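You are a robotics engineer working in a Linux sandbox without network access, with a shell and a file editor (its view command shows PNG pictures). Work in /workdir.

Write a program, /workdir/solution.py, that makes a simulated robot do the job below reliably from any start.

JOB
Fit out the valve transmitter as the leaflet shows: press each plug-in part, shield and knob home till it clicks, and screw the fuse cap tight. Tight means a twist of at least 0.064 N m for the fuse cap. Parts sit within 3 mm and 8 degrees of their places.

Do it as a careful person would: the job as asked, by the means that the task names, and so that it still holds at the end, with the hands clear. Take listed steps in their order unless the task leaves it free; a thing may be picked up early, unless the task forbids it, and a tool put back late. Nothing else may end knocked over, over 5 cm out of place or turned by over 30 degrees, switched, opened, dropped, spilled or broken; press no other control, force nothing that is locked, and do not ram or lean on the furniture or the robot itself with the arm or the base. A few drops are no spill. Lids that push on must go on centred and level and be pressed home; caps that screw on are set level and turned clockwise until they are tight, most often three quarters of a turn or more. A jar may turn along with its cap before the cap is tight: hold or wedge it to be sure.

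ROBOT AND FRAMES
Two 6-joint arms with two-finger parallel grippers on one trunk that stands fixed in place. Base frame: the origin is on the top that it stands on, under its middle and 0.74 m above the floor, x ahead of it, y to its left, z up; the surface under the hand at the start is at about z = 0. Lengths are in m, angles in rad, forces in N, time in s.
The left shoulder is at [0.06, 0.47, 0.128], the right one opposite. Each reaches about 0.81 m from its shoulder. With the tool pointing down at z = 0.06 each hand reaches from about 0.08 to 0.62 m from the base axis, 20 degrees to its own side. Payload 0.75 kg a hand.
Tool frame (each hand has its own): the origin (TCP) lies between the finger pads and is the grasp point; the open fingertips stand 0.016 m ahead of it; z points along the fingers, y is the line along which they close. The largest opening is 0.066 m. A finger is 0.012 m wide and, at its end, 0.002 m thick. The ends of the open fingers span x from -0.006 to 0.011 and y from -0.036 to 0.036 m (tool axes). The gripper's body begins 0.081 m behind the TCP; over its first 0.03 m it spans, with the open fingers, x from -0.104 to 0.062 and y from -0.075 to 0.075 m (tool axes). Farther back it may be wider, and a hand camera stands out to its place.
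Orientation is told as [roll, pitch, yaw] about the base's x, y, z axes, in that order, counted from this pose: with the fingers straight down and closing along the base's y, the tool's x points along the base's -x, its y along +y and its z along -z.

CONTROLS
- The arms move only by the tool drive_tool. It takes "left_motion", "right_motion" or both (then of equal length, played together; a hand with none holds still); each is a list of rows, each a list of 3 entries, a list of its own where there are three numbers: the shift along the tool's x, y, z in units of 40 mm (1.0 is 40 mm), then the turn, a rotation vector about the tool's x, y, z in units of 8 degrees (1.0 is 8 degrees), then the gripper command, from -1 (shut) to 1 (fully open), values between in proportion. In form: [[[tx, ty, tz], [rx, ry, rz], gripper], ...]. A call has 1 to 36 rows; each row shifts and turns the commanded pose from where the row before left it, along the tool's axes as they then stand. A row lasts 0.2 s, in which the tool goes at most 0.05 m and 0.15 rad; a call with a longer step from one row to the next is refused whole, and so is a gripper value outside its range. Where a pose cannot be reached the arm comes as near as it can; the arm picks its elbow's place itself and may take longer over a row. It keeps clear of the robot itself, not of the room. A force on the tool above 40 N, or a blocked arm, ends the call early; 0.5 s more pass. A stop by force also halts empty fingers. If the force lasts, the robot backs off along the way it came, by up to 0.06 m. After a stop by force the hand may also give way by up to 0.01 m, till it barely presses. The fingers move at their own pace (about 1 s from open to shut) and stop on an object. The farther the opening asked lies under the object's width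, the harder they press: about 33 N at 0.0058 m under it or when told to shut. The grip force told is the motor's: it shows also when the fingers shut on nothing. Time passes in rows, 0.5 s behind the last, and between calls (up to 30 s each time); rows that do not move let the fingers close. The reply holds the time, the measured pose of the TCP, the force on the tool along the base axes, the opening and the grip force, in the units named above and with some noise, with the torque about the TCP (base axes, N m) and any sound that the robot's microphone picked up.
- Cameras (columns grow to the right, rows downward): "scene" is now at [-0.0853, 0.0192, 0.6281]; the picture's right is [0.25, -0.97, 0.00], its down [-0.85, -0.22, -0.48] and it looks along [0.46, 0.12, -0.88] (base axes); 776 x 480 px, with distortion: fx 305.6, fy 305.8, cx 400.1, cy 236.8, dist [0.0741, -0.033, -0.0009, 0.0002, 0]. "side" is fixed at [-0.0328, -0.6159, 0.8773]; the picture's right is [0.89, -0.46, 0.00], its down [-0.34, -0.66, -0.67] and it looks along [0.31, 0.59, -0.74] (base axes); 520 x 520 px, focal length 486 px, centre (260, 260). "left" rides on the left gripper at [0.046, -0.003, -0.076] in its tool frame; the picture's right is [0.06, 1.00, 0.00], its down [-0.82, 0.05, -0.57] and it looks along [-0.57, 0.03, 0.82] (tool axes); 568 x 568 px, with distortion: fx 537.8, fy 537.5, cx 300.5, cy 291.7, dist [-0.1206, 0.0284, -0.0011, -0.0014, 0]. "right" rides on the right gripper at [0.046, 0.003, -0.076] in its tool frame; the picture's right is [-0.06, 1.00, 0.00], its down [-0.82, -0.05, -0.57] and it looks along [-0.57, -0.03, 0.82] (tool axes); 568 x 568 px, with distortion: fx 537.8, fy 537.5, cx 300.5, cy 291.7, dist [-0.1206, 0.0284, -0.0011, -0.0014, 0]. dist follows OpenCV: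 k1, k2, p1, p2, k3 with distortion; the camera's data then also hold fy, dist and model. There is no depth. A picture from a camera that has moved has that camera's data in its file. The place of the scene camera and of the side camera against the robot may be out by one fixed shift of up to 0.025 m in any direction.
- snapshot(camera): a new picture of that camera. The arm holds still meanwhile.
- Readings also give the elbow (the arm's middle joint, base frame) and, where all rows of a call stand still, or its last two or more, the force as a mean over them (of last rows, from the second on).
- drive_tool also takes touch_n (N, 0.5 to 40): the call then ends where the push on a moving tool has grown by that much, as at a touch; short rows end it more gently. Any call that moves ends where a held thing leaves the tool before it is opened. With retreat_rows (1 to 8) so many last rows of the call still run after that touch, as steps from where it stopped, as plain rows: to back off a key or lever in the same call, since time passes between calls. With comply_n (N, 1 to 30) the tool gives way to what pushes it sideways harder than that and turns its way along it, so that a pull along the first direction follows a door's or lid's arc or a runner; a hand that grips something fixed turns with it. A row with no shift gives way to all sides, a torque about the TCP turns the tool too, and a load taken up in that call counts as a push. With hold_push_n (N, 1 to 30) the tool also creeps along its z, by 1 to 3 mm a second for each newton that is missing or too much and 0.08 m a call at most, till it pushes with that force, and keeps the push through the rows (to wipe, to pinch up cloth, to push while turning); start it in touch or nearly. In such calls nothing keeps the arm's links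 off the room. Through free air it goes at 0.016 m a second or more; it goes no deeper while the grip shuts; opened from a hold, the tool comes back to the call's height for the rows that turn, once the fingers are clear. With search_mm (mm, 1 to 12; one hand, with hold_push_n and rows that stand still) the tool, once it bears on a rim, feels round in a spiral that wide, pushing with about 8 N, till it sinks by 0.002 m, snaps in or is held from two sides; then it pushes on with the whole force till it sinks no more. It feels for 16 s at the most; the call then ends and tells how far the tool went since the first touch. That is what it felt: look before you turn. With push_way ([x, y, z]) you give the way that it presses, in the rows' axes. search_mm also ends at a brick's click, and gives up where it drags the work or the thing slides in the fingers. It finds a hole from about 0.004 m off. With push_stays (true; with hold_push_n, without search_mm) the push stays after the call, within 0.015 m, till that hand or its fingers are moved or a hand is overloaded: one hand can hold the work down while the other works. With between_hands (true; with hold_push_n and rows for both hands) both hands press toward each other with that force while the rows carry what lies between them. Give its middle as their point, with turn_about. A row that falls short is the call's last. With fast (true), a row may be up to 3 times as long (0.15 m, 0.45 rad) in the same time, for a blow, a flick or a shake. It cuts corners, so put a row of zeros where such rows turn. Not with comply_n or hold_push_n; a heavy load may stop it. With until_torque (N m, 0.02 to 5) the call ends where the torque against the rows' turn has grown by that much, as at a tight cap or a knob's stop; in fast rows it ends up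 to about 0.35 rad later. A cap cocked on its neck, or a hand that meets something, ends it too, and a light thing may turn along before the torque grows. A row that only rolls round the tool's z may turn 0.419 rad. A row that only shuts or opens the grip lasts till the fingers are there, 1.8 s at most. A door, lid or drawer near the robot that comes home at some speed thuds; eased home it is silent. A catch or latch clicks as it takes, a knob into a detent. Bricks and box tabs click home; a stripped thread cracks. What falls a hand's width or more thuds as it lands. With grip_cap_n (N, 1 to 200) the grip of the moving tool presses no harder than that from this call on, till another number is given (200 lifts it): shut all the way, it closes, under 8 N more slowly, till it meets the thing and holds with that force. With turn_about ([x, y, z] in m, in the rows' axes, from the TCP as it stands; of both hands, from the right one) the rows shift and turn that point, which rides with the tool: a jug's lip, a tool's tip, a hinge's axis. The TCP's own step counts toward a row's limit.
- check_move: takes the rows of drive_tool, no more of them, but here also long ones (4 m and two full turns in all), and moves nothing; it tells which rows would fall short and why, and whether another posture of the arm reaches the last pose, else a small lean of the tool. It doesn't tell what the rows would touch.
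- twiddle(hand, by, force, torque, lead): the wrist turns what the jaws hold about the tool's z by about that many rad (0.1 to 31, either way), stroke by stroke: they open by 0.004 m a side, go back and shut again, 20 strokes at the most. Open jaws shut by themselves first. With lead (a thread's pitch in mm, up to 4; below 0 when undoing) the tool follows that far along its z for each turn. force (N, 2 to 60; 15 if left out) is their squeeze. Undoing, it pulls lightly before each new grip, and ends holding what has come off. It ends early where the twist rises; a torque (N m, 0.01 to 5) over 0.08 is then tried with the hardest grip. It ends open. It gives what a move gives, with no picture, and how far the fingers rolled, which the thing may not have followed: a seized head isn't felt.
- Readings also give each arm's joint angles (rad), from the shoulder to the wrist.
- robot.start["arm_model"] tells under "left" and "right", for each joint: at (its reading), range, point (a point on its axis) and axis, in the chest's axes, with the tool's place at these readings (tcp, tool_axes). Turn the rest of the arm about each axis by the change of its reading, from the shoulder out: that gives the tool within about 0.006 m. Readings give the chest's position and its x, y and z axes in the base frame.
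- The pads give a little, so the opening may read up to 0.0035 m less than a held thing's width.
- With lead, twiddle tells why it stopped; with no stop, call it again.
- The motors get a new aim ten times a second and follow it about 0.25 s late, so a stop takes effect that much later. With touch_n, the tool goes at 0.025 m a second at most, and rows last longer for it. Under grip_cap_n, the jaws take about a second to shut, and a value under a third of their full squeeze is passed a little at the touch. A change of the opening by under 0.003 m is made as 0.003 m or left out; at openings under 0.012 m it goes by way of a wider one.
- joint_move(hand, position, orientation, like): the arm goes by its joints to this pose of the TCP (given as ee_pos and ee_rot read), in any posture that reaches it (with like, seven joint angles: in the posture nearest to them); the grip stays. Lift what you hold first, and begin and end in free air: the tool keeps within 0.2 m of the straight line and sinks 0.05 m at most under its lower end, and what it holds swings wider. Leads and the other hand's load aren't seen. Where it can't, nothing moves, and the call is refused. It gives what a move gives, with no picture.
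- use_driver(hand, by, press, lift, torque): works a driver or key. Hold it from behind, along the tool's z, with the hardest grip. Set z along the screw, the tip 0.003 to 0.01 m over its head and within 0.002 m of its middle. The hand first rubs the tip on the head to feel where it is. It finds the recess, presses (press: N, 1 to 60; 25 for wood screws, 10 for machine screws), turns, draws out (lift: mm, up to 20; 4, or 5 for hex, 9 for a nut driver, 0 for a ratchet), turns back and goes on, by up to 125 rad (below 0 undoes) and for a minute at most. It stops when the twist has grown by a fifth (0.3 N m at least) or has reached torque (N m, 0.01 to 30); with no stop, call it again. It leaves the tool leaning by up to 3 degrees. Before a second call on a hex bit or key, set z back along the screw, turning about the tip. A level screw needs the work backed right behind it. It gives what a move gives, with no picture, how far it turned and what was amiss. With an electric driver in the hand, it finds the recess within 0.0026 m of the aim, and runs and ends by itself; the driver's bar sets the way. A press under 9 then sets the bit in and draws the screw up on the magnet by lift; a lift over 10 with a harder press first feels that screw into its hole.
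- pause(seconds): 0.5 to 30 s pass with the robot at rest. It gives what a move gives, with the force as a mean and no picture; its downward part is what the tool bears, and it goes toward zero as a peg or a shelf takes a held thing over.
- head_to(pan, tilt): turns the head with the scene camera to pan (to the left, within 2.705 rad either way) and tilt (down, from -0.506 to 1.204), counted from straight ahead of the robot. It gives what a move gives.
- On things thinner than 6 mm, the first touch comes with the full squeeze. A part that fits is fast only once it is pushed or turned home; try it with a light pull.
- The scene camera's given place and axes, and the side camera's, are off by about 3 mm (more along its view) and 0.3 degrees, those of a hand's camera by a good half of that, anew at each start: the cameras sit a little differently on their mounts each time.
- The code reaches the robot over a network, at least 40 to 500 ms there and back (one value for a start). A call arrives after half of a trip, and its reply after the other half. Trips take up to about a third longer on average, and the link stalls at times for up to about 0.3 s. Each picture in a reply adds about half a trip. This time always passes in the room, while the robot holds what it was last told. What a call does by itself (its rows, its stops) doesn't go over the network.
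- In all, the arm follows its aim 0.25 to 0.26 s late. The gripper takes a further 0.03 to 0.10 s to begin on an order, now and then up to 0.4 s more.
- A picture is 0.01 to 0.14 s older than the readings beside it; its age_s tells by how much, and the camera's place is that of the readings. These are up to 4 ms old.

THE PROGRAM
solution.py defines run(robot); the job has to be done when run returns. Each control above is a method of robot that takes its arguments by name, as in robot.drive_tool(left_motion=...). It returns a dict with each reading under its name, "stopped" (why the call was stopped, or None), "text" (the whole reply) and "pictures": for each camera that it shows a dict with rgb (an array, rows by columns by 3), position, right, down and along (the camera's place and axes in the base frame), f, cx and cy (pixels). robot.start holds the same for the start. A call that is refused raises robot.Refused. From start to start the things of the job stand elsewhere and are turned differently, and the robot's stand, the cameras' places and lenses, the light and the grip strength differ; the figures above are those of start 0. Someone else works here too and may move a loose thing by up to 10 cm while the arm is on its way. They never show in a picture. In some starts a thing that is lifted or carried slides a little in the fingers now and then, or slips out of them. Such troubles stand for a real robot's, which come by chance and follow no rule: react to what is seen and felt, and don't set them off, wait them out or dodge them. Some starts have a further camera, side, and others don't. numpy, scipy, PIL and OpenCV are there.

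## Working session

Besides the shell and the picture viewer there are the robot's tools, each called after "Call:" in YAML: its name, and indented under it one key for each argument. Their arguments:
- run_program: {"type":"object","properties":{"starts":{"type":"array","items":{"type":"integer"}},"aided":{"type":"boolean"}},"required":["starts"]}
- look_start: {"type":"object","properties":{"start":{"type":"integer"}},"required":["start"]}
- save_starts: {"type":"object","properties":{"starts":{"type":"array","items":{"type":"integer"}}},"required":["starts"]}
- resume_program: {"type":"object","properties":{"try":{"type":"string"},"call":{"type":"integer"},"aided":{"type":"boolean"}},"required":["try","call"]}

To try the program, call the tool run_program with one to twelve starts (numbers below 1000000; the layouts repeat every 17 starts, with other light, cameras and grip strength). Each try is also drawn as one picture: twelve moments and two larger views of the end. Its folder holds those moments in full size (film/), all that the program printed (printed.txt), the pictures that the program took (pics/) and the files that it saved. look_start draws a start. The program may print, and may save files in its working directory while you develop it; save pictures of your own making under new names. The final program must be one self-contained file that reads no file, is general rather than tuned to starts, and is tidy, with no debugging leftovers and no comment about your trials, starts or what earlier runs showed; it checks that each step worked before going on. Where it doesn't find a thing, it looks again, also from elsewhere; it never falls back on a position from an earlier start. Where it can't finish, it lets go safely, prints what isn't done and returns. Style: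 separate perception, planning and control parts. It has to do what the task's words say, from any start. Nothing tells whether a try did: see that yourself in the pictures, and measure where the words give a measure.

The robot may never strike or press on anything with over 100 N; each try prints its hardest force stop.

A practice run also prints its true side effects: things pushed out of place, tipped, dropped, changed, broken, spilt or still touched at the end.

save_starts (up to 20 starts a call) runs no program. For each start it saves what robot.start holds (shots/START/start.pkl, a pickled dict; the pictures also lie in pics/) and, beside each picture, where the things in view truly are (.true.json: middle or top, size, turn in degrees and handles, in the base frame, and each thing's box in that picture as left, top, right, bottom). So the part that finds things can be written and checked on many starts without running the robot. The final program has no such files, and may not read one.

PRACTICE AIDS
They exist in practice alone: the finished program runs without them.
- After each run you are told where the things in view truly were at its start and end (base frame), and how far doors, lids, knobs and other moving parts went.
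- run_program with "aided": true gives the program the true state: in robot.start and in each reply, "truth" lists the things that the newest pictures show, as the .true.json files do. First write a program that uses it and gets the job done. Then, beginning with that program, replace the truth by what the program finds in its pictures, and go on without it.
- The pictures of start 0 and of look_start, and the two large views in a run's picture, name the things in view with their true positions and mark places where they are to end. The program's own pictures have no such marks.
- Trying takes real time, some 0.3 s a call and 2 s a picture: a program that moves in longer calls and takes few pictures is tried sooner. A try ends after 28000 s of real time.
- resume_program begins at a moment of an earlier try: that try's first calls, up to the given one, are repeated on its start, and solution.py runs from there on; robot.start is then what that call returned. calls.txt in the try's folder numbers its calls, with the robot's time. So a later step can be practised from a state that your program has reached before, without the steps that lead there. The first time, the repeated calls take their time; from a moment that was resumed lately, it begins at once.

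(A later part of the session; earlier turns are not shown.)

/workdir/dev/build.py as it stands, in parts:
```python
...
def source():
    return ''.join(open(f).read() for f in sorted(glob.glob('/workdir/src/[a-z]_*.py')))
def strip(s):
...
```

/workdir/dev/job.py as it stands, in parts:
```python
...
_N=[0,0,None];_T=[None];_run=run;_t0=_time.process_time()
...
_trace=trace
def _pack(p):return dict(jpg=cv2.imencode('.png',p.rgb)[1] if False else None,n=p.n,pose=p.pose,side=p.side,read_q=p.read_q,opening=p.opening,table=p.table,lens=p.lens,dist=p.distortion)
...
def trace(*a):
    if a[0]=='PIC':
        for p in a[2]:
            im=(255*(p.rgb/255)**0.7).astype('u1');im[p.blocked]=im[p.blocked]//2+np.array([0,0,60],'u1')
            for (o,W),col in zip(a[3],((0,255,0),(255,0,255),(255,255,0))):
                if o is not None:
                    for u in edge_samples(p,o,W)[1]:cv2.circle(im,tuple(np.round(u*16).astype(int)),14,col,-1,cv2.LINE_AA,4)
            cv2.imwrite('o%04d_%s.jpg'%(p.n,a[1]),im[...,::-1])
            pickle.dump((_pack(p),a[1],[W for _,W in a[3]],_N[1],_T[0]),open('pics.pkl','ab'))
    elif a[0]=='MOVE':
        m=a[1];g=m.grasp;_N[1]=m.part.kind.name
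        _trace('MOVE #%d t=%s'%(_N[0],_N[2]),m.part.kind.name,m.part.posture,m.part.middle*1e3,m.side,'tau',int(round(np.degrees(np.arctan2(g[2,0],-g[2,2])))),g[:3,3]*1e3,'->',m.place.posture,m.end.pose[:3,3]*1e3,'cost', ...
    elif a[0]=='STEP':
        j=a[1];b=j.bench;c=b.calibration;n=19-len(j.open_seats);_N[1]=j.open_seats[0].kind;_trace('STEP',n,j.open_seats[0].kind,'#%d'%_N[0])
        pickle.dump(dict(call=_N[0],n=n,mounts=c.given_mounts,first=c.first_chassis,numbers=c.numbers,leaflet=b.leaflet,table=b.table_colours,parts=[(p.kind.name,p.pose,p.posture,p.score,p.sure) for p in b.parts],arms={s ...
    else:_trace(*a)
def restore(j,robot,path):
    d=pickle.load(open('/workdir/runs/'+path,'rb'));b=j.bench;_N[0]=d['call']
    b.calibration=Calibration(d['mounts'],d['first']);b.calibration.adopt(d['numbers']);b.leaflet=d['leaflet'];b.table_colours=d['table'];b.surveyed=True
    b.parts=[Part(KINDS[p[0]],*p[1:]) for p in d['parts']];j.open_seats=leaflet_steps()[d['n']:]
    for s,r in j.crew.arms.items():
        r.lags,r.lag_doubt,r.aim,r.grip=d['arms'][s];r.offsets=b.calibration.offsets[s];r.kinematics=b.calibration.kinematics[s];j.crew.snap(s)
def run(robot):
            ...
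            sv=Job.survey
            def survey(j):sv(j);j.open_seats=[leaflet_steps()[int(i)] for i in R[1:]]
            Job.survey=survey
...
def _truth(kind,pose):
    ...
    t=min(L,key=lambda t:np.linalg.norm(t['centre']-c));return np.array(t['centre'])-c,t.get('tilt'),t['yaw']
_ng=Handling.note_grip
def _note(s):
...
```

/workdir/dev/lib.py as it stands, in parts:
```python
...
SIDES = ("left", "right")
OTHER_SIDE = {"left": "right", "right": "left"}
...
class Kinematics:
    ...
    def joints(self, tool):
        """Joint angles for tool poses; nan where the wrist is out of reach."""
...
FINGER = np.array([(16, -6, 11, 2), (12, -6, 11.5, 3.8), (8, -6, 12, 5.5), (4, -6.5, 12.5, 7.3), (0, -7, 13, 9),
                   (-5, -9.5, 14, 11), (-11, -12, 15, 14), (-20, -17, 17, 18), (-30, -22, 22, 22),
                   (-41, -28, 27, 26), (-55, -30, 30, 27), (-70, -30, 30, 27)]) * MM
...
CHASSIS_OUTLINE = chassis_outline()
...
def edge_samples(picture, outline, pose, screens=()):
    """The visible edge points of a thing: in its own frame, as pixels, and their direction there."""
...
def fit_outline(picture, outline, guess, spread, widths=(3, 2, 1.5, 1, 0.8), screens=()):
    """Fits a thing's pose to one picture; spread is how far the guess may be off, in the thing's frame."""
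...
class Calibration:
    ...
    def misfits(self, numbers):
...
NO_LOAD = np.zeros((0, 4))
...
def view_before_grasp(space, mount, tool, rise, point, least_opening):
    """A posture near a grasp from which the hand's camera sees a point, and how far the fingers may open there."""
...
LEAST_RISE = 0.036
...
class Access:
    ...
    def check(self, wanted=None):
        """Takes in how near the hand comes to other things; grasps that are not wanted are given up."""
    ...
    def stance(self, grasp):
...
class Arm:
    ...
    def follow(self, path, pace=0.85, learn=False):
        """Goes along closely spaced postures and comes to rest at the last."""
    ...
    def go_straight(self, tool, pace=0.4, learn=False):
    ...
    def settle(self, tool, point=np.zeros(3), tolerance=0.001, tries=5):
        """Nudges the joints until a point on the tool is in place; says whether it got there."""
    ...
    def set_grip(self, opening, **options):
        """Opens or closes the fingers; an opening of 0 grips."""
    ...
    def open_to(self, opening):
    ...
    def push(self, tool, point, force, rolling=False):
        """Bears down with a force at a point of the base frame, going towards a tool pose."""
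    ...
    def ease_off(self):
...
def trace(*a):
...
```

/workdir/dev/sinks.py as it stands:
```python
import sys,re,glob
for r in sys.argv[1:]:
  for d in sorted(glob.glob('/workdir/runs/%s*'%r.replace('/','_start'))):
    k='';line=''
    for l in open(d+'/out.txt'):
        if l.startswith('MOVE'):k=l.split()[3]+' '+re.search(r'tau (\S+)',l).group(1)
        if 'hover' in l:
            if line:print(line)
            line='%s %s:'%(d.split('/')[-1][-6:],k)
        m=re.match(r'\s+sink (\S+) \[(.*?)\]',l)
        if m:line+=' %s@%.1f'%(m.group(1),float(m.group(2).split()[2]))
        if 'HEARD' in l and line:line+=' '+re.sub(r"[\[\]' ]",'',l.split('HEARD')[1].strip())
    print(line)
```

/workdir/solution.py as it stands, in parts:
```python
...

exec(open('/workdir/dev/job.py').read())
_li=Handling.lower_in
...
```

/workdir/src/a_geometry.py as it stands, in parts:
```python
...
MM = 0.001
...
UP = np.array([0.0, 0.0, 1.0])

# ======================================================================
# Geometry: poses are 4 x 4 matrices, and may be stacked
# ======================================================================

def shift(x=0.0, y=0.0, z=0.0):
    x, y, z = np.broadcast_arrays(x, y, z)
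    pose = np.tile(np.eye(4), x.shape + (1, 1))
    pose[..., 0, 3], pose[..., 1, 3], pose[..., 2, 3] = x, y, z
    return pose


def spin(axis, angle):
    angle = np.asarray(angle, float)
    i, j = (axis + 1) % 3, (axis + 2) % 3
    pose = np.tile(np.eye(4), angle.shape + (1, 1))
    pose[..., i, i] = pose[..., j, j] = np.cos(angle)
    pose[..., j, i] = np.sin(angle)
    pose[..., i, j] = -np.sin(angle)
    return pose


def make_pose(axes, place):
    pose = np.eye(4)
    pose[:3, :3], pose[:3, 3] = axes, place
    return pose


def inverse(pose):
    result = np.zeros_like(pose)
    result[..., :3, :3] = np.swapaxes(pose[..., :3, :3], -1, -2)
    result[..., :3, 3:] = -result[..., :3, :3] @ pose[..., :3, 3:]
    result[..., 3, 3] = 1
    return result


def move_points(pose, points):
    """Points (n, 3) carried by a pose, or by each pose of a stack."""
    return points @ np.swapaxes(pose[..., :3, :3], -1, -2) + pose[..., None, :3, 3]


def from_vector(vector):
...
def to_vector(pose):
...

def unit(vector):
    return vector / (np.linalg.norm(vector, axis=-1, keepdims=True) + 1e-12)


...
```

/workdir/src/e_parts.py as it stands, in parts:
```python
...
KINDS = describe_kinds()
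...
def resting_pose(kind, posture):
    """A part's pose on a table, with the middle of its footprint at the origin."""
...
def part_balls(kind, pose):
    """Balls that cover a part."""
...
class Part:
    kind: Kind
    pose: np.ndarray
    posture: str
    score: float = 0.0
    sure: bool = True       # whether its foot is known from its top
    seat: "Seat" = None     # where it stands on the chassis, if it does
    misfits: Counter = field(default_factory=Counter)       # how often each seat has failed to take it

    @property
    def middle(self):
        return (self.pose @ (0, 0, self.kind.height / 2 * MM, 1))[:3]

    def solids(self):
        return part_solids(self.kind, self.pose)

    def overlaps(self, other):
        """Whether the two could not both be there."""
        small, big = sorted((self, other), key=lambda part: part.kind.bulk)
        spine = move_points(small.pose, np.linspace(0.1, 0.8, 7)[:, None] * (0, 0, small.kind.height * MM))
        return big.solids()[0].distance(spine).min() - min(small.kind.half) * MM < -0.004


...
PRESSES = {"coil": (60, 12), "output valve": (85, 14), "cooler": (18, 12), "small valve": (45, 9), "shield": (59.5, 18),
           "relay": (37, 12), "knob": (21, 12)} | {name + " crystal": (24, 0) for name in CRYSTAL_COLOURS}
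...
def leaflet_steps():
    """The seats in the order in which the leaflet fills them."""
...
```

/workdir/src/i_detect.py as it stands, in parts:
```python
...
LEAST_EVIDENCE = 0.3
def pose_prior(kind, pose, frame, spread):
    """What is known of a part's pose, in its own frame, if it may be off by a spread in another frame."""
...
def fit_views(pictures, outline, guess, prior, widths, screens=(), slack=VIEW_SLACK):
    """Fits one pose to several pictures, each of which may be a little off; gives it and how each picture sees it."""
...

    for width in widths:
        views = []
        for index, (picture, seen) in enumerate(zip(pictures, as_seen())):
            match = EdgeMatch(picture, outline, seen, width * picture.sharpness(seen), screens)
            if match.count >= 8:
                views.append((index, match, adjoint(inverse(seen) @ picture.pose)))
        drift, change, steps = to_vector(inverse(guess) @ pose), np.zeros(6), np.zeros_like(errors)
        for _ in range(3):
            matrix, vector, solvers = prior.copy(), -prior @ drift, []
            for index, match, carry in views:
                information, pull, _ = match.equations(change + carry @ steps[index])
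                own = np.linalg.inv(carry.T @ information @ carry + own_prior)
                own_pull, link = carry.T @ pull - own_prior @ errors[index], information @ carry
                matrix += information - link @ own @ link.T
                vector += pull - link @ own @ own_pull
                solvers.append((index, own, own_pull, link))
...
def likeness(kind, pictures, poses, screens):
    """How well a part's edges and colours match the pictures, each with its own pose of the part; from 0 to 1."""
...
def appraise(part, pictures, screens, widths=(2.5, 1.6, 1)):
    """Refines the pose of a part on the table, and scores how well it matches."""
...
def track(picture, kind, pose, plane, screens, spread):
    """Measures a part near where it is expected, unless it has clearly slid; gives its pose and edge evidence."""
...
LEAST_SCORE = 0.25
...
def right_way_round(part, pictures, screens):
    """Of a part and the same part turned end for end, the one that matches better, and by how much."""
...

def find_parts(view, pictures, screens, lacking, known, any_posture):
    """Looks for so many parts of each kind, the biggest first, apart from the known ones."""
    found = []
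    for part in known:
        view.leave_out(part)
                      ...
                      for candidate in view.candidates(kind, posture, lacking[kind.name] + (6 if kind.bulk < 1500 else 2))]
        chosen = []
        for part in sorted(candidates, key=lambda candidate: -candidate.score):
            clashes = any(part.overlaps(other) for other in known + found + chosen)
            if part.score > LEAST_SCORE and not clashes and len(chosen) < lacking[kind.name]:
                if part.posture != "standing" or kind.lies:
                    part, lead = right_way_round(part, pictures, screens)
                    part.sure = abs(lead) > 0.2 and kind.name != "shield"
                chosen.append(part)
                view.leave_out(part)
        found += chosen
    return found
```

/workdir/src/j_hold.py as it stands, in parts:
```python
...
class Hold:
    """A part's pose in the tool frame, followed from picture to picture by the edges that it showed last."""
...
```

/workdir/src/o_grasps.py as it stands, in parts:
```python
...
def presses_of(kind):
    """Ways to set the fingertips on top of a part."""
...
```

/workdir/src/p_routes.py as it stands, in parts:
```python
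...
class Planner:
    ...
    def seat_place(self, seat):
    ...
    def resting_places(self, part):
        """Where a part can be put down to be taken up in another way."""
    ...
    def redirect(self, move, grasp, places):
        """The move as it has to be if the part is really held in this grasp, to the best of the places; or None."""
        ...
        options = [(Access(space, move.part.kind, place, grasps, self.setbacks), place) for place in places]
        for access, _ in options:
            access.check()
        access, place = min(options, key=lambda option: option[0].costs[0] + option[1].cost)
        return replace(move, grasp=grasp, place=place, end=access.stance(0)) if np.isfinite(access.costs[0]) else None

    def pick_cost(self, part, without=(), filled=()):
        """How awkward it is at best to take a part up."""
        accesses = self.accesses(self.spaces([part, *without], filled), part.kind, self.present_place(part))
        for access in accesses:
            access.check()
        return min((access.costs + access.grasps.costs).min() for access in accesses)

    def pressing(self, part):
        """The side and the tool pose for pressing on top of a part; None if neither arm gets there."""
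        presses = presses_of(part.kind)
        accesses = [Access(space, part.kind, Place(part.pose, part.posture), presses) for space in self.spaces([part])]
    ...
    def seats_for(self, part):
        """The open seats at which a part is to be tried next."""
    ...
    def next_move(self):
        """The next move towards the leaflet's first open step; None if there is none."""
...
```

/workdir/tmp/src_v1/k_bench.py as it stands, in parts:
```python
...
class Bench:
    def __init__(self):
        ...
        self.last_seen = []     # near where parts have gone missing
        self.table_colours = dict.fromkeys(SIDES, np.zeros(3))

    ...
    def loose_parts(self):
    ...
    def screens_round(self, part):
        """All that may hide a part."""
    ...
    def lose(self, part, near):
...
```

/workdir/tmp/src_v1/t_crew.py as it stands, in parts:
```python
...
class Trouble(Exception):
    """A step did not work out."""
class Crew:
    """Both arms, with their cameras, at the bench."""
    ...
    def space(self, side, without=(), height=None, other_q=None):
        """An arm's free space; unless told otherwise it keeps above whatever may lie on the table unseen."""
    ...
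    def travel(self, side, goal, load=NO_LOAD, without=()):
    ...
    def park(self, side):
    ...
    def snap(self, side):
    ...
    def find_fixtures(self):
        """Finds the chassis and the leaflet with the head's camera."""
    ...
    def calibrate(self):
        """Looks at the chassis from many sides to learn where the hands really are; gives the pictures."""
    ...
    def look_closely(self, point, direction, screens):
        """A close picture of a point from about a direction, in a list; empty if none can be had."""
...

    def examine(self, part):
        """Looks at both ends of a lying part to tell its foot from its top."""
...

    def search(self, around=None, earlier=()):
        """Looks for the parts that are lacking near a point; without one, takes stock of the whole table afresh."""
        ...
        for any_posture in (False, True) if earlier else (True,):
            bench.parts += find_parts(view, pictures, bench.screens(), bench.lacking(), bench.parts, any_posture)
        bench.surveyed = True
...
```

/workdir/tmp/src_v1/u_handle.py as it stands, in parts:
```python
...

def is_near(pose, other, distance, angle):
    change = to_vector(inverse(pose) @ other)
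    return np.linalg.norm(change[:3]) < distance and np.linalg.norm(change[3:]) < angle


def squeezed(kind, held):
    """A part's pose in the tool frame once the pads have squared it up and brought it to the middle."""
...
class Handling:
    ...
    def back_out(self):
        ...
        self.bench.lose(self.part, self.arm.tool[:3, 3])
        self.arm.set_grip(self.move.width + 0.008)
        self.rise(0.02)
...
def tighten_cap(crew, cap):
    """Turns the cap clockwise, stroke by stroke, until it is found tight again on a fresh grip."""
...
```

```bash
cd /workdir && python - <<'E'
def sub(f,a,b,c=1):
    s=open('/workdir/src/'+f).read();assert s.count(a)>=1,(f,a);open('/workdir/src/'+f,'w').write(s.replace(a,b) if c==0 else s.replace(a,b,c))
s=open('/workdir/src/u_handle.py').read()
cap=s[s.index('''

# ======================================================================
# Control: screwing the fuse cap tight'''):]
open('/workdir/src/v_cap.py','w').write(cap)
open('/workdir/src/u_handle.py','w').write('''

# ======================================================================
# Control: taking a part up and putting it down
# ======================================================================

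ON_TABLE = (0.003, 0.003, 0.0008, 0.008, 0.008, 0.04)
IN_RACK = (0.002, 0.002, 0.0008, 0.1, 0.1, 0.06)
FULL_GRIP = 200
FORCE_STEP, RIM_FORCE, HOME_FORCE, PRESS_FORCE = 3, 15, 24, 36
# Where to aim, try by try, while a part lands on its rim: along the way that it can slide in the fingers.
AIMS = np.array([0, 0, 2, -2, 4, -4]) * MM


def is_near(pose, other, distance, angle):
    change = to_vector(inverse(pose) @ other)
    return np.linalg.norm(change[:3]) < distance and np.linalg.norm(change[3:]) < angle


def press_home(crew, planner, part):
    """Presses on top of a part that stands in its seat; says whether it clicked."""
    side, tool = planner.pressing(part) or (None, None)
    if side is None:
        return False
    arm, above = crew.arms[side], shift(z=0.025) @ tool
    crew.park(OTHER_SIDE[side])
    crew.travel(side, arm.kinematics.joints(above))
    arm.open_to(PRESSES[part.kind.name][1] * MM)
    arm.go_straight(shift(z=0.007) @ tool, 0.15, True)
    arm.settle(shift(z=0.007) @ tool, np.array([0, 0, FINGER[0, 0]]))
    arm.go_straight(shift(z=0.001) @ tool, 0.11)
    clicks, force, height = arm.clicks, 0, arm.miss(tool, np.zeros(3))[Z]
    while arm.clicks <= clicks and force <= PRESS_FORCE and height > -0.008:
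        if arm.push(shift(z=height - 0.0015) @ tool, part.pose[:3, 3], force):
            break
        before, height = height, arm.miss(tool, np.zeros(3))[Z]
        trace("   press", force, arm.miss(tool, np.zeros(3)) * 1e3, np.array(arm.reply[side + "_force"]))
        force += 2 * FORCE_STEP * (before - height < 0.001)
    arm.ease_off()
    arm.go_straight(above, 0.25)
    return arm.clicks > clicks


class Handling:
    """Carries out one move."""

    def __init__(self, crew, planner, move):
        self.crew, self.bench, self.planner, self.move = crew, crew.bench, planner, move
        self.side, self.arm, self.part, self.kind = move.side, crew.arms[move.side], move.part, move.part.kind
        self.hold = None

    def carry_out(self):
        try:
            tool = self.find_grasp()
            if tool is not None:
                self.take(tool)
                self.deliver()
        except Trouble:
            self.back_out()
            raise

    def fail(self, tool, reason):
        self.planner.setbacks.append((self.side, tool))
        raise Trouble(reason % self.kind.name)

    def go(self, tool, load=NO_LOAD, without=()):
        goal = self.arm.kinematics.joints(tool)
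        if np.isnan(goal).any():
            raise Trouble("the %s arm does not reach" % self.side)
        self.crew.travel(self.side, goal, load, without)

    def rise(self, height, pace=0.3):
        self.arm.go_straight(shift(z=height) @ self.arm.tool, pace)

    # ---- taking up

    def last_look(self, screens):
        """A picture of the part from just before the grasp, or else from elsewhere; in a list."""
        move, expected = self.move, self.move.start.pose
        view = view_before_grasp(self.crew.space(self.side, (), 0.0), self.bench.calibration.mounts[self.side],
                                 expected @ move.grasp, move.start.rise, self.part.middle, move.start.opening)
        if view:
            posture, opening = view
            self.crew.park(OTHER_SIDE[self.side])
            self.arm.open_to(min(self.arm.opening, opening))
            try:
                self.crew.travel(self.side, posture)
            except Trouble:
                self.fail(expected @ move.grasp, "there is no way to the %s")
            self.arm.open_to(opening)
            picture = self.crew.snap(self.side)
            if len(edge_samples(picture, self.kind.outline, expected, screens)[0]) >= 25:
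                return [picture]
        return self.crew.look_closely(self.part.middle, UP, screens)

    def find_grasp(self):
        """Gives the tool pose for the grasp, or None if the part is not as the plan took it to be."""
        move, part, expected = self.move, self.part, self.move.start.pose
        screens = self.bench.screens_round(part)
        pictures = self.last_look(screens)
        if not pictures:
            self.fail(expected @ move.grasp, "there is no view of the %s")
        spread = IN_RACK if part.posture == "racked" else ON_TABLE
        pose, evidence = track(pictures[0], self.kind, expected, shift(*part.middle), screens, spread)
        score = likeness(self.kind, pictures, [pose], screens)
        trace("   before grasp", evidence, score, to_vector(inverse(expected) @ pose) * 1e3)
        trace("PIC", "pre", pictures, [(self.kind.outline, pose)])
        if evidence < LEAST_EVIDENCE or score < 0.12:
            self.crew.examine(part, pictures)
            return None
        part.pose = pose
        if part.posture == "lying" and part.certainty < 1 and right_way_round(part, pictures, screens)[1] < -0.08:
            self.crew.examine(part, pictures)
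            return None
        return pose @ move.grasp if is_near(expected @ move.grasp, pose @ move.grasp, 0.004, 0.09) else None

    def take(self, tool):
        arm, start = self.arm, self.move.start
        self.crew.park(OTHER_SIDE[self.side])
        above = shift(z=start.rise) @ tool
        arm.open_to(min(arm.opening, start.opening))
        if not is_near(arm.tool, above, 0.008, 0.15):
            self.go(above)
        arm.open_to(start.opening)
        for height, pace in ((max(start.rise - 0.009, 0.014), 0.3), (0.014, 0.2), (0.005, 0.15), (0.0, 0.1)):
            stopped = arm.go_straight(shift(z=height) @ tool, pace, height > 0.02)
            if height > 0.02:
                arm.settle(shift(z=height) @ tool, tolerance=0.0012, tries=3)
            if stopped or arm.miss(shift(z=height) @ tool, np.zeros(3))[Z] > 0.0035:
                self.rise(start.rise - height)
                self.fail(tool, "the fingers do not get down to the %s")
        arm.settle(tool, tolerance=0.0013, tries=2)
        before = arm.tool
        arm.set_grip(0, grip_cap_n=FULL_GRIP)
        trace("   shut", arm.opening * 1e3, self.move.width * 1e3, (before - tool)[:3, 3] * 1e3, (arm.tool - tool)[:3, 3] * 1e3)
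        if not self.move.width - 0.0045 < arm.opening < self.move.width + 0.002:
            arm.set_grip(start.opening)
            self.rise(start.rise)
            self.fail(tool, "the fingers have missed the %s")
        guesses = [inverse(moment) @ self.part.pose for moment in (before, arm.tool)]
        picture = self.crew.snap(self.side)
        self.hold, self.part.seat = Hold(self.kind, picture, arm.tool, guesses), None
        trace("PIC", "ref", [picture], [(self.kind.outline, self.held_pose)])
        arm.go_straight(above, 0.25)
        self.check_hold()

    @property
    def held_pose(self):
        return self.arm.tool @ self.hold.pose

    def is_holding(self):
        return self.hold is not None and self.arm.opening > self.move.width - 0.0055

    def check_hold(self):
        """Sees how the part sits in the fingers now; gives the picture."""
        if not self.is_holding():
            raise Trouble("the %s has slipped out of the fingers" % self.kind.name)
        picture = self.crew.snap(self.side)
        self.hold.follow(picture, self.arm.tool)
        trace("PIC", "held", [picture], [(self.kind.outline, self.held_pose)])
        return picture

    # ---- putting down

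    def tool_over(self, pose, height):
        return shift(z=height) @ pose @ inverse(self.hold.pose)

    def height_over(self, pose):
        return self.held_pose[Z, 3] - pose[Z, 3]

    def head_for(self, places):
        """Plans anew, for the best of the places that the present hold suits, or else for the table."""
        grasp = inverse(self.hold.pose)
        self.move = self.planner.redirect(self.move, grasp, places) or self.planner.way_to_table(self.move, grasp)
        if self.move is None:
            raise Trouble("there is nowhere to put the %s" % self.kind.name)

    def bring_over(self):
        """Carries the part to above its place; gives the picture taken there."""
        picture = None
        for _ in range(5):
            if not is_near(self.move.grasp, inverse(self.hold.pose), 0.003, 0.07):
                trace("   ADAPT", to_vector(inverse(self.move.grasp) @ inverse(self.hold.pose)) * 1e3)
                self.head_for([self.move.place])
            elif picture:
                return picture
            end, lift = self.move.end.pose, self.move.place.lift
            try:
                self.go(self.tool_over(end, lift + 0.016 if lift else LEAST_RISE),
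                        part_balls(self.kind, self.hold.pose), [self.part])
            except Trouble:
                if self.is_holding():
                    self.fail(self.tool_over(end, 0), "the %s does not get to its place")
            picture = self.check_hold()
        raise Trouble("the %s keeps sliding in the fingers" % self.kind.name)

    def deliver(self):
        misses = 0
        while misses < len(AIMS):
            picture = self.bring_over()
            place, target = self.move.place, self.move.end.pose
            if not place.lift:
                return self.set_down(target)
            aside = AIMS[misses] * unit(np.cross(self.arm.tool[:3, Y], UP))
            aim = shift(*aside) @ self.chassis_error(picture) @ target
            outcome = self.lower_in(aim, place, RIM_FORCE + FORCE_STEP * (misses > 0))
            trace("   OUTCOME", outcome, target[:3, 3] * 1e3)
            if outcome == "home":
                return self.let_go(target, place.posture, place.seat)
            if outcome == "silent":
                self.part.misfits[place.seat] += 1
                others = self.planner.seats_for(self.part)
                if place.seat in others:
                    return self.press_in(target, place.seat)
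                self.hold.pose = inverse(self.arm.tool) @ shift(z=-min(self.height_over(target), 0)) @ self.held_pose
                self.head_for([self.planner.seat_place(seat) for seat in others])
            misses = misses + 1 if outcome == "blocked" else 0
            self.rise(place.lift + 0.016 - self.height_over(target), 0.2)
        self.part.certainty = 0
        self.fail(self.tool_over(self.move.end.pose, 0), "the %s does not go in")

    def chassis_error(self, picture):
        """By how much the chassis shows away from where it is thought to be, round the place."""
        screens = [(part.kind.outline, part.pose) for part in self.bench.parts if part.seat]
        screens.append((self.kind.outline, self.held_pose))
        chassis, target = self.bench.chassis, self.move.end.pose
        fit = fit_outline(picture, CHASSIS_OUTLINE, chassis, [0.0007] * 3 + [0.002] * 3, (3, 2, 1.5, 1), screens)
        error = (fit.pose @ inverse(chassis) @ target - target)[:2, 3]
        trace("   chassis", error * 1e3, fit.agreement, fit.count)
        sound = self.move.place.seat and fit.count > 100 and fit.agreement > 0.6 and np.linalg.norm(error) < 0.002
        return shift(*error) if sound else np.eye(4)

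    def set_down(self, target):
        for height, pace in ((0.02, 0.3), (0.008, 0.2), (0.0, 0.1)):
            stopped = self.arm.go_straight(self.tool_over(target, height), pace, height > 0.01)
            if stopped or self.height_over(target) > max(height + 0.004, 0.007):
                self.rise(LEAST_RISE - height)
                self.fail(self.tool_over(target, 0), "something is under the %s")
        miss = (self.held_pose - target)[:2, 3]
        resting = shift(*miss, -target[Z, 3] + resting_pose(self.kind, self.move.place.posture)[Z, 3]) @ target
        self.arm.ease_off()
        self.let_go(resting, self.move.place.posture)

    def lower_to_rim(self, target, rim, lift):
        """Brings the part down to just over the rim that it has to pass; says whether it got there."""
        for height in np.linspace(rim, lift, int((lift - rim) / 0.011) + 1)[::-1] + 0.003:
            tool = self.tool_over(target, height)
            if self.arm.go_straight(tool, 0.15, True) or self.height_over(target) > height + 0.004:
                return False
            self.arm.settle(tool, self.hold.pose[:3, 3], tries=5 if height < rim + 0.004 else 1)
        trace("   hover", to_vector(inverse(target) @ self.held_pose) * 1e3)
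        return True

    def lower_in(self, target, place, rim_force):
        """Lowers the part into its socket or hole, and pushes if it is to click.

        The outcome is "home", "blocked", or "silent" for a part that has gone down without its click.
        """
        arm, seat = self.arm, place.seat
        rim = seat.depth if seat else place.lift - self.kind.pins * MM
        if not self.lower_to_rim(target, rim, place.lift):
            return "blocked"
        clicks = bool(seat and seat.clicks)
        enough, home_force = 0.0015, HOME_FORCE + FORCE_STEP * self.part.misfits[seat]
        if self.kind.name == "cooler":
            # It is let go as soon as it is on its valve, which a hand leaning on it would lever out of its socket.
            enough, rim_force = rim - 0.0035, 0
        force, height, is_down = 0, self.height_over(target), False
        while force <= (home_force if is_down else rim_force) and height > (-0.012 if clicks else enough):
            if force == 0 and height > enough + 0.001 * clicks + 0.0005:
                step = 0.006 if height > rim else 0.009
                arm.go_straight(self.tool_over(target, max(height - step, enough - 0.0015 * (not clicks))), 0.11)
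            else:
                arm.push(self.tool_over(target, height - 0.0015), target[:3, 3], force)
            before, height = height, self.height_over(target)
            trace("   sink", force, to_vector(inverse(target) @ self.held_pose) * 1e3, np.array(arm.reply[self.side + "_force"]))
            slides = is_down and force > RIM_FORCE and before - height > 0.0015
            is_down = clicks and height < rim - 0.003
            if slides or not self.is_holding() or is_down and self.crew.unexplained_clicks() > 0:
                break
            force += FORCE_STEP * (before - height < 0.001)
        arm.ease_off()
        if not self.is_holding():
            raise Trouble("the %s has slipped out of the fingers" % self.kind.name)
        if clicks:
            return "home" if self.crew.unexplained_clicks() > 0 else "silent" if is_down else "blocked"
        return "home" if height < enough + 0.001 else "blocked"

    def press_in(self, pose, seat):
        """Leaves the part in its seat and presses on its top, which takes more force than a grip can pass on."""
        self.let_go(pose, "racked", seat)
        if self.crew.unexplained_clicks() > 0 or press_home(self.crew, self.planner, self.part):
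            self.part.posture = "fitted"
        else:
            self.part.certainty = 0

    def let_go(self, pose, posture, seat=None):
        self.arm.set_grip(self.move.end.opening)
        self.hold = None
        self.part.pose, self.part.posture, self.part.seat = pose, posture, seat
        self.rise(self.move.end.rise)

    def back_out(self):
        """After trouble: puts down what the hand still holds, or notes where it was lost."""
        if self.hold is None:
            return
        move = self.move
        for _ in range(3):
            if not self.is_holding():
                break
            try:
                self.move = move or self.move
                self.head_for([])
                self.bring_over()
                return self.set_down(self.move.end.pose)
            except Trouble:
                continue
        self.bench.lose(self.part, self.arm.tool[:3, 3])
        self.arm.set_grip(move.width + 0.008)
        self.rise(0.02)
''')
sub('u_handle.py','''        self.move = self.planner.redirect(self.move, grasp, places) or self.planner.way_to_table(self.move, grasp)
        if self.move is None:
            raise Trouble("there is nowhere to put the %s" % self.kind.name)
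''','''        move = self.planner.redirect(self.move, grasp, places) or self.planner.way_to_table(self.move, grasp)
        if move is None:
            raise Trouble("there is nowhere to put the %s" % self.kind.name)
        self.move = move
''')
sub('u_handle.py','''        move = self.move
        for _ in range(3):''','''        for _ in range(3):''')
sub('u_handle.py','''                self.move = move or self.move
''','')
sub('u_handle.py','self.arm.set_grip(move.width + 0.008)','self.arm.set_grip(self.move.width + 0.008)')
sub('p_routes.py','''        for access, _ in options:
            access.check()
        access, place = min(options, key=lambda option: option[0].costs[0] + option[1].cost)
        return replace(move, grasp=grasp, place=place, end=access.stance(0)) if np.isfinite(access.costs[0]) else None
''','''        for access, _ in options:
            access.check()
        options = [(access, place) for access, place in options if np.isfinite(access.costs[0])]
        if not options:
            return None
        access, place = min(options, key=lambda option: option[0].costs[0] + option[1].cost)
        return replace(move, grasp=grasp, place=place, end=access.stance(0))

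    def way_to_table(self, move, grasp):
        """As redirect, to anywhere on the table, and from as little above it as will do."""
        places = [place for place in self.resting_places(move.part) if place.posture != "racked"]
        raised = ([replace(place, pose=shift(z=drop) @ place.pose, slant=0.3) for place in places]
                  for drop in (0, 0.004, 0.01, 0.02))
        return next(filter(None, (self.redirect(move, grasp, choice) for choice in raised)), None)
''')
sub('e_parts.py','    sure: bool = True       # whether its foot is known from its top','    certainty: float = 1.0  # how well its foot is known from its top')
sub('i_detect.py','part.sure = abs(lead) > 0.2 and kind.name != "shield"','part.certainty = min(abs(lead), 0.9) * (kind.name != "shield")')
s=open('/workdir/src/t_crew.py').read()
i=s.index('    def examine(');j=s.index('    def search(')
s=s[:i]+'''    def examine(self, part, earlier=()):
        """Looks closely at a part from two sides, to see whether it is there and which end is its foot."""
        screens, pictures = self.bench.screens_round(part), list(earlier)
        ways = part.pose[:3, Z] if abs(part.pose[Z, Z]) < 0.7 else unit((part.middle - self.bench.chassis[:3, 3]) * (1, 1, 0))
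        for height, way in ((-0.002, -1), ((part.kind.height + 2) * MM, 1)):
            end = (part.pose @ (0, 0, height, 1))[:3] if abs(part.pose[Z, Z]) < 0.7 else part.middle
            direction = unit(way * ways + (0.8 if part.kind.name == "shield" else 2) * UP)
            pictures += self.look_closely(end, direction, screens)
        if part.posture == "racked" or part.posture == "standing" and not part.kind.lies:
            seen = appraise(replace(part), pictures, screens)
        else:
            seen = right_way_round(part, pictures, screens)[0]
        trace("PIC", "examine", pictures, [(part.kind.outline, seen.pose), (part.kind.marks, seen.pose)])
        trace("   examine", part.kind.name, seen.score, len(pictures))
        if seen.score < LEAST_SCORE:
            self.bench.lose(part, part.middle)
            self.bench.phantoms.append(part)
        else:
            part.pose, part.posture, part.certainty = seen.pose, seen.posture, 1.0

    def is_seated(self, part):
        """Looks whether a part stands where it should on the chassis."""
        screens = self.bench.screens_round(part)
        for bearing in (np.pi, 2.0, -2.0):
            pictures = self.look_closely(part.middle, unit(spin(Z, bearing)[:3, X] + UP), screens)
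            prior = pose_prior(part.kind, part.pose, part.pose, (0.001, 0.001, 0.002, 0.03, 0.03, 0.03))
            pose, seen = fit_views(pictures, part.kind.outline, part.pose, prior, (3, 2, 1.4, 1), screens)
            score = likeness(part.kind, pictures, seen, screens)
            trace("PIC", "seated", pictures, [(part.kind.outline, pose)])
            trace("   seated", part.kind.name, score, to_vector(inverse(part.pose) @ pose) * 1e3)
            if score > LEAST_SCORE and is_near(part.pose, pose, 0.0028, 0.12):
                return True
        return False

    def unexplained_clicks(self):
        """How many more latches have been heard to take than there are parts known to be latched."""
        latched = sum(part.posture == "fitted" and part.seat.clicks for part in self.bench.parts)
        return sum(arm.clicks for arm in self.arms.values()) - latched

'''+s[j:]
s=s.replace("bench.parts += find_parts(view, pictures, bench.screens(), bench.lacking(), bench.parts, any_posture)","bench.parts += find_parts(view, pictures, bench, any_posture)")
open('/workdir/src/t_crew.py','w').write(s)
sub('u_handle.py','''def is_near(pose, other, distance, angle):
    change = to_vector(inverse(pose) @ other)
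    return np.linalg.norm(change[:3]) < distance and np.linalg.norm(change[3:]) < angle


''','')
sub('a_geometry.py','''def unit(vector):''','''def is_near(pose, other, distance, angle):
    change = to_vector(inverse(pose) @ other)
    return np.linalg.norm(change[:3]) < distance and np.linalg.norm(change[3:]) < angle


def unit(vector):''')
sub('i_detect.py','''def find_parts(view, pictures, screens, lacking, known, any_posture):
    """Looks for so many parts of each kind, the biggest first, apart from the known ones."""
    found = []
''','''def find_parts(view, pictures, bench, any_posture):
    """Looks for the parts that are lacking on the bench, the biggest first."""
    found, known, lacking, screens = [], bench.parts, bench.lacking(), bench.screens()
''')
sub('i_detect.py','''        chosen = []
''','''        chosen, phantoms = [], [phantom for phantom in bench.phantoms if phantom.kind is kind]
''')
sub('i_detect.py','for other in known + found + chosen)\n','for other in known + found + chosen)\n            clashes |= any(is_near(part.pose[:, :], shift(*phantom.pose[:3, 3] - part.pose[:3, 3]) @ part.pose, 0.005, 1) for phantom in phantoms)\n')
sub('i_detect.py','any(is_near(part.pose[:, :], shift(*phantom.pose[:3, 3] - part.pose[:3, 3]) @ part.pose, 0.005, 1) for phantom in phantoms)','any(np.linalg.norm(part.middle - phantom.middle) < 0.005 for phantom in phantoms)')
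sub('k_bench.py','''        self.table_colours =''','''        self.phantoms = []      # parts that a close look did not bear out
        self.table_colours =''')
open('/workdir/src/w_job.py','w').write('''

# ======================================================================
# The job
# ======================================================================

MOST_MOVES = 16
MOST_SEARCHES = 3


class Job:
    def __init__(self, robot):
        self.crew = Crew(robot)
        self.bench = self.crew.bench
        self.planner = Planner(self.bench)

    def survey(self):
        self.crew.find_fixtures()
        self.crew.search(earlier=self.crew.calibrate())

    def find(self, name):
        """Makes sure that the parts gone missing are found again, and that one of a kind is at hand."""
        bench = self.bench
        while bench.last_seen:
            self.crew.search(bench.last_seen.pop())
        for _ in range(MOST_SEARCHES):
            if any(part.kind.name == name for part in bench.loose_parts()):
                return
            self.crew.search()
            bench.phantoms.clear()
        raise Trouble("no %s is to be found" % name)

    def fit_one(self, name):
        """Brings a part of a kind to a seat, moving it or others about as it takes."""
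        for _ in range(MOST_MOVES):
            self.find(name)
            for part in self.bench.loose_parts():
                if part.kind.name == name and part.certainty < 0.2 and part.posture != "racked":
                    self.crew.examine(part)
            if self.bench.last_seen:
                continue
            move = self.planner.next_move()
            if move is None:
                trace("NO MOVE")
                self.planner.setbacks.clear()
                self.crew.search()
                continue
            trace("MOVE", move)
            try:
                Handling(self.crew, self.planner, move).carry_out()
            except Trouble as trouble:
                trace("TROUBLE", trouble)
            part = move.part
            if part.posture == "fitted":
                if part.seat.clicks or self.crew.is_seated(part):
                    return part
                part.posture = "racked"
        raise Trouble("the %s could not be fitted" % name)

    def refasten(self, near):
        """Presses the parts round a seat home again if one of them has been heard to come loose."""
        fitted = [part for part in self.bench.parts if part.posture == "fitted" and part.kind.name in PRESSES]
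        topmost = {(part.seat.x, part.seat.y): part for part in sorted(fitted, key=lambda part: part.middle[Z])}
        for part in sorted(topmost.values(), key=lambda part: np.hypot(part.seat.x - near.x, part.seat.y - near.y))[:4]:
            if self.crew.unexplained_clicks() < 0:
                trace("REFASTEN", part.kind.name)
                press_home(self.crew, self.planner, part)
        if self.crew.unexplained_clicks() < 0:
            raise Trouble("a part near the %s has come loose" % near.kind)

    def fit_all(self):
        open_seats = self.planner.open_seats
        while open_seats:
            trace("STEP", self)
            part = self.fit_one(open_seats[0].kind)
            if part.kind.name == "fuse cap":
                tighten_cap(self.crew, part)
            self.refasten(part.seat)
            open_seats.remove(part.seat)

    def stand_down(self):
        for side in SIDES:
            try:
                self.crew.park(side)
            except Trouble as trouble:
                print("Stopped: %s." % trouble)


def run(robot):
    job = Job(robot)
    try:
        job.survey()
        job.fit_all()
    except (Trouble, robot.Refused) as trouble:
        print("Stopped: %s." % trouble)
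        print("Not done: " + ", ".join(seat.kind for seat in job.planner.open_seats))
    job.stand_down()
''')
# dev wrapper
s=open('/workdir/dev/job.py').read()
s=s[:s.index('_ng=Handling.note_grip')]
s=s.replace("n=19-len(j.open_seats);_N[1]=j.open_seats[0].kind;_trace('STEP',n,j.open_seats[0].kind,'#%d'%_N[0])","O=j.planner.open_seats;n=19-len(O);_N[1]=O[0].kind;_trace('STEP',n,O[0].kind,'#%d'%_N[0],'clicks',j.crew.unexplained_clicks())")
s=s.replace("p.score,p.sure) for p in b.parts]","p.score,p.certainty) for p in b.parts]")
s=s.replace("b.parts=[Part(KINDS[p[0]],*p[1:]) for p in d['parts']];j.open_seats=leaflet_steps()[d['n']:]","""b.parts=[Part(KINDS[p[0]],*p[1:]) for p in d['parts']];O=j.planner.open_seats;j.all=list(O)
    for p in b.parts:
        if p.posture=='fitted':
            p.seat=min((s for s in O if s.kind==p.kind.name),key=lambda s:np.linalg.norm((s.pose(b.chassis)-p.pose)[:3,3]));O.remove(p.seat);j.crew.arms['left'].clicks+=p.seat.clicks""")
s=s.replace("j.open_seats=[leaflet_steps()[int(i)] for i in R[1:]]","j.planner.open_seats[:]=[j.all[int(i)] for i in R[1:]]")
s=s.replace("    elif a[0]=='MOVE':","    elif a[0]=='HEARD':\n        if a[1]:_trace('   HEARD',*a[1])\n    elif a[0]=='MOVE':")
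s=s.replace("            pickle.dump((_pack(p)","            if a[1] in('ref','held','pre') and _T[0]:\n                t=_truth(KINDS[_N[1]],a[3][0][1])\n                if t:_trace('   TRUE',a[1],'#%d'%p.n,t[0]*1e3,t[1:],np.degrees(np.arccos(a[3][0][1][2,2])))\n            pickle.dump((_pack(p)")
open('/workdir/dev/job.py','w').write(s)
E
python dev/build.py dev/job.py && python -m pyflakes solution.py 2>&1 | head; python - <<'E'
import sys;sys.path.insert(0,'/workdir/dev')
from lib import *
g=presses_of(KINDS['coil'])
for P in g.poses[[0,4,5,6,10]]:print((move_points(P,np.array([(-.001,0,.016),(.011,0,.016)]))*1e3).round(1).tolist())
E
cat dev/t25.py | head -40
```

```text
python3.13: No module named pyflakes
[[7.7, 0.0, 69.2], [0.0, 0.0, 60.0]]
[[11.8, 0.0, 62.1], [0.0, 0.0, 60.0]]
[[6.5, 0.0, 60.0], [-5.5, 0.0, 60.0]]
[[1.0, 0.0, 59.8], [-10.8, 0.0, 61.9]]
[[0.6, 0.0, 59.2], [-7.1, 0.0, 68.4]]
from truth import *
import sys,time,copy
np.set_printoptions(precision=3,suppress=True,linewidth=200)
def load(s):
    b,P=bench(s);F=pickle.load(open(f'/workdir/tmp/d{s}.pkl','rb'))[0];b.surveyed=True
    b.parts=[Part(KINDS[p.kind.name],p.pose,p.posture,p.score) for p in F]
    for p in b.parts:
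        if p.kind.name=='shield':
            o=min([o for o in truth(s) if o[0]=='shield'],key=lambda o:np.linalg.norm(o[1]-p.middle))
            if np.cos(np.arctan2(p.pose[1,2],p.pose[0,2])-np.radians(o[2]['yaw']))<-0.5:p.pose=p.pose@end_for_end(p.kind)
    return b
def tau(g):return int(round(np.degrees(np.arctan2(np.hypot(g[0,0],g[1,0])*0+g[2,0],-g[2,2]))))
if __name__=='__main__':
  for s in map(int,sys.argv[1:]):
    b=load(s);pl=Planner(b);seats=leaflet_steps();t0=time.time();line=[];n=0;tries=0
    while seats:
        m=pl.next_move(seats);tries+=1
        if m is None or tries>7:
            ps=[p for p in b.loose_parts() if p.kind.name==seats[0].kind]
            line.append('\n   FAIL %s %s\n  '%(seats[0].kind,[((p.middle*1e3).round().tolist(),((p.middle-b.chassis[:3,3])*1e3).round().tolist()[:2],int(np.degrees(np.arctan2(p.pose[1,2],p.pose[0,2]))),round(pl.pick_cost(p),1)) for p in ps]))
            if ps:ps[0].pose,ps[0].posture=seats[0].pose(b.chassis),'fitted'
            seats.pop(0);tries=0;continue
        n+=1;line.append('%s%s:%s%d%s(%.0f)'%('' if m.part.kind.name==seats[0].kind else '*',''.join(w[:3] for w in m.part.kind.name.split()),m.side[0],tau(m.grasp),'' if m.place.seat else '>'+m.place.posture[:4],m.cost))
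        m.part.pose,m.part.posture=m.end.pose,m.place.posture
        if m.place.seat:seats.pop(0);tries=0
    print(s,n,'%.0fs'%(time.time()-t0),' '.join(line),flush=True)
```

```bash
cd /workdir && python - <<'E'
def sub(f,a,b,c=1):
    s=open('/workdir/src/'+f).read();assert s.count(a)>=1,(f,a);open('/workdir/src/'+f,'w').write(s.replace(a,b) if c==0 else s.replace(a,b,c))
sub('u_handle.py','''        self.hold = None

    def carry_out''','''        self.hold, self.earlier_clicks = None, crew.unexplained_clicks()

    def carry_out''')
sub('u_handle.py','''    def check_hold(self):''','''    def has_clicked(self):
        return self.crew.unexplained_clicks() > self.earlier_clicks

    def check_hold(self):''')
sub('u_handle.py','or is_down and self.crew.unexplained_clicks() > 0:','or is_down and self.has_clicked():')
sub('u_handle.py','''        if not self.is_holding():
            raise Trouble("the %s has slipped out of the fingers" % self.kind.name)
        if clicks:
            return "home" if self.crew.unexplained_clicks() > 0 else "silent" if is_down else "blocked"
        return "home" if height < enough + 0.001 else "blocked"
''','''        if self.has_clicked() if clicks else height < enough + 0.001:
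            return "home"
        return "silent" if is_down else "blocked"
''')
sub('u_handle.py','if self.crew.unexplained_clicks() > 0 or press_home','if self.has_clicked() or press_home')
E
cat > dev/sub.py <<'E'
def sub(f,a,b,c=1):
    p=f if f.startswith('/') else '/workdir/src/'+f
    s=open(p).read();assert s.count(a)>=1,(f,a);open(p,'w').write(s.replace(a,b) if c==0 else s.replace(a,b,c))
def cut(f,a,b,new):
    p='/workdir/src/'+f;s=open(p).read();i=s.index(a);j=s.index(b,i) if b else len(s);open(p,'w').write(s[:i]+new+s[j:])
E
python dev/build.py dev/job.py && echo "024_start7/state12.pkl" > dev/resume.txt && python -c "import solution"
```

```text
(no output)
```

Call:
resume_program:
  try: "runs/024_start7"
  call: 553
  aided: true

```text
start 7: the program ran to its end; ended at 1832 s after 314 calls; force stops 0; side effects: none; picture: runs/027_start7/film.png
truly, at the start (base frame, m): anode cooler middle [0.193, 0.178, 0.009], turned -111.0 degrees; anode cooler middle [0.593, 0.36, 0.009], turned -121.0 degrees; cartridge fuse middle [0.262, -0.468, 0.019], turned 165.0 degrees; output valve middle [0.488, 0.125, 0.018], turned -31.0 degrees; output valve middle [0.179, 0.001, 0.018], turned 17.0 degrees; tank coil middle [0.131, 0.261, 0.015], turned -173.0 degrees; antenna relay middle [0.516, 0.403, 0.014], turned 135.0 degrees; small valve middle [0.494, -0.251, 0.01], turned -154.0 degrees; valve shield middle [0.425, -0.234, 0.016], turned -110.0 degrees; small valve middle [0.53, -0.342, 0.01], turned 113.0 degrees; valve shield middle [0.147, -0.296, 0.016], turned 89.0 degrees; small valve middle [0.345, -0.432, 0.01], turned 2.0 degrees; valve shield middle [0.492, -0.108, 0.016], turned 57.0 degrees; red crystal middle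 [0.384, -0.357, 0.005], turned -50.0 degrees; yellow crystal middle [0.143, -0.193, 0.005], turned -105.0 degrees; blue crystal middle [0.465, -0.451, 0.005], turned 93.0 degrees
truly, at the end (base frame, m): anode cooler middle [0.404, -0.058, 0.153], turned -47.0 degrees; anode cooler middle [0.404, 0.008, 0.153], turned -137.0 degrees; cartridge fuse middle [0.262, -0.468, 0.019], turned 165.0 degrees; output valve middle [0.404, 0.008, 0.102], turned 57.0 degrees; output valve middle [0.404, -0.058, 0.102], turned -124.0 degrees; tank coil middle [0.404, -0.124, 0.084], turned 89.0 degrees; antenna relay middle [0.336, 0.062, 0.072], turned -179.0 degrees; small valve middle [0.342, -0.108, 0.077], turned -84.0 degrees; valve shield middle [0.342, 0.008, 0.08], turned -164.0 degrees; small valve middle [0.342, -0.05, 0.077], turned -137.0 degrees; valve shield middle [0.342, -0.05, 0.08], turned -115.0 degrees; small valve middle [0.342, 0.008, 0.077], turned -138.0 degrees; valve shield middle [0.342, -0.108, 0.08], turned -105.0 degrees; red crystal middle [0.384, -0.357, 0.005], turned -50.0 degrees; yellow crystal middle [0.143, -0.193, 0.005], turned -105.0 degrees; blue crystal middle [0.465, -0.451, 0.005], turned 93.0 degrees
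Stopped: the fuse could not be fitted.
Not done: fuse, fuse cap, red crystal, yellow crystal, blue crystal, knob, knob
```

```bash
cd /workdir; grep -v "settle\|travel" runs/027_start7/out.txt | cut -c1-200 | head -40; ls runs/027_start7/o* | head -12
```

```text
STEP 12 fuse #555 clicks 0
MOVE #555 t=None fuse standing [546.8 113.3  17.9] left tau -40 [-2.   0.  48.8] -> fitted [333.5 115.6  50. ] cost 17.314 26.0 26.0 cpu 3
   track [43.  54.1 53.1 53.7] [array([-0.7,  0.2,  0. ]), array([ 7.3,  0.1, 27.9]), array([  7.8,   0.2, -15.9]), array([ 7.3,  0.2, 31.8])]
   before grasp 0.541 0.383 [  7.    2.1  -0.1   1.4  -2.  488.7]
MOVE #558 t=1155.2 fuse cap standing [449.2 347.4  15.9] left tau 10 [10.  0. 19.] -> standing [375.8 391.5   0. ] cost 19.703 41.5 41.5 cpu 17
   track [50.8 49.9 51.5 49.9] [array([ 0. , -0.2, -0. ]), array([-0.1, -0.2, 15.9]), array([ -0. ,  -0.2, -23.9]), array([-0.1, -0.2, 23.9])]
   before grasp 0.508 0.405 [-0.1 -0.2  0.1 -0.4 -1.3 -0. ]
   shut 23.4 25.5 [ 0.3 -0.6  1.2] [ 0.2 -0.6  1.2]
   in hand 0.401 [-0.2  0.1 -0.  -0.   8.8  0. ]
   in hand 0.405 [-0.3  0.1  0.   0.4  8.  -0. ]
   slide 0.0 [0. 0.] 0.393 0.393 0.393 down [-0.2  1. ]
   in hand 0.446 [-0.1  0.1  0.1 -1.4  4.6  0. ]
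   slide 0.0 [0. 0.] 0.415 0.415 0.415 down [-0.2  1. ]
   in hand 0.466 [-0.  -0.  -0.2 -0.1  0.8 -0. ]
MOVE #580 t=1211.7 fuse cap standing [374.3 391.4  15.5] left tau 15 [ 7.  0. 19.] -> standing [375.8 391.5   0. ] cost 19.615 41.5 41.5 cpu 28
   track [44.5 47.6 47.  47.7] [array([ 0.3,  0.1, -0. ]), array([0.3, 0.1, 4. ]), array([ 0.3,  0.1, 23.9]), array([ 0.4,  0.1, -8. ])]
   before grasp 0.445 0.348 [ 0.4  0.   0.2  0.2 -0.3 -0. ]
   shut 23.6 25.5 [-0.4 -0.1  0.1] [-0.2 -0.3 -0.1]
   in hand 0.418 [-0.2  0.2  0.3 -1.1 -1.   0. ]
   in hand 0.425 [-0.1  0.2  0.2 -0.7  1.1  0. ]
   slide 0.0 [0. 0.] 0.373 0.373 0.373 down [-0.3  1. ]
   in hand 0.465 [-0.1  0.   0.1  0.5  0.4  0. ]
   slide 0.0 [0. 0.] 0.404 0.404 0.404 down [-0.3  1. ]
   in hand 0.435 [-0.  -0.   0.   0.6  2.   0. ]
MOVE #600 t=1250.6 fuse cap standing [374.5 392.3  15.5] left tau 15 [ 7.  0. 19.] -> standing [375.8 391.5   0. ] cost 19.615 41.5 41.5 cpu 42
   track [46.2 45.8 46.7 46.9] [array([ 0.4, -0. , -0. ]), array([  0.3,  -0. , -23.9]), array([ 0.3, -0. , 23.9]), array([  0.3,  -0. , -11.9])]
   before grasp 0.462 0.365 [ 0.3 -0.1  0.2  0.2 -0.4 -0. ]
   shut 23.6 25.5 [-0.3 -0.2  1.4] [-0.4 -0.3  1.4]
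   in hand 0.403 [-0.   0.2  0.4 -0.7  1.9  0. ]
   in hand 0.401 [-0.1  0.2  0.3 -0.7  2.1  0. ]
   slide 0.0 [0. 0.] 0.346 0.346 0.346 down [-0.3  1. ]
   in hand 0.457 [-0.1  0.   0.2  0.5  1.6  0. ]
   slide 0.0 [0. 0.] 0.399 0.399 0.399 down [-0.3  1. ]
   in hand 0.439 [ 0.  -0.  -0.1  0.7  0.6 -0. ]
MOVE #622 t=1295.4 fuse cap standing [374.8 391.6  15.5] left tau 15 [ 7.  0. 19.] -> standing [375.8 391.5   0. ] cost 19.616 41.5 41.5 cpu 54
   track [42.8 42.7 43.  42.1] [array([ 0.1, -0.2, -0. ]), array([ 0. , -0.2, 15.9]), array([  0. ,  -0.2, -15.9]), array([  0. ,  -0.2, -23.9])]
   before grasp 0.428 0.333 [ 0.  -0.2  0.1  0.   0.3 -0. ]
   shut 23.4 25.5 [-0.7 -0.2  0.5] [-0.6 -0.1  0.4]
   in hand 0.355 [-0.2  0.1  0.5 -0.2  1.1  0. ]
   in hand 0.353 [-0.1  0.1  0.4 -0.3  0.3  0. ]
runs/027_start7/o0558_pre.jpg
runs/027_start7/o0561_pre.jpg
runs/027_start7/o0570_ref.jpg
runs/027_start7/o0572_held.jpg
runs/027_start7/o0574_held.jpg
runs/027_start7/o0583_pre.jpg
runs/027_start7/o0590_ref.jpg
runs/027_start7/o0592_held.jpg
runs/027_start7/o0594_held.jpg
runs/027_start7/o0603_pre.jpg
runs/027_start7/o0612_ref.jpg
runs/027_start7/o0614_held.jpg
```

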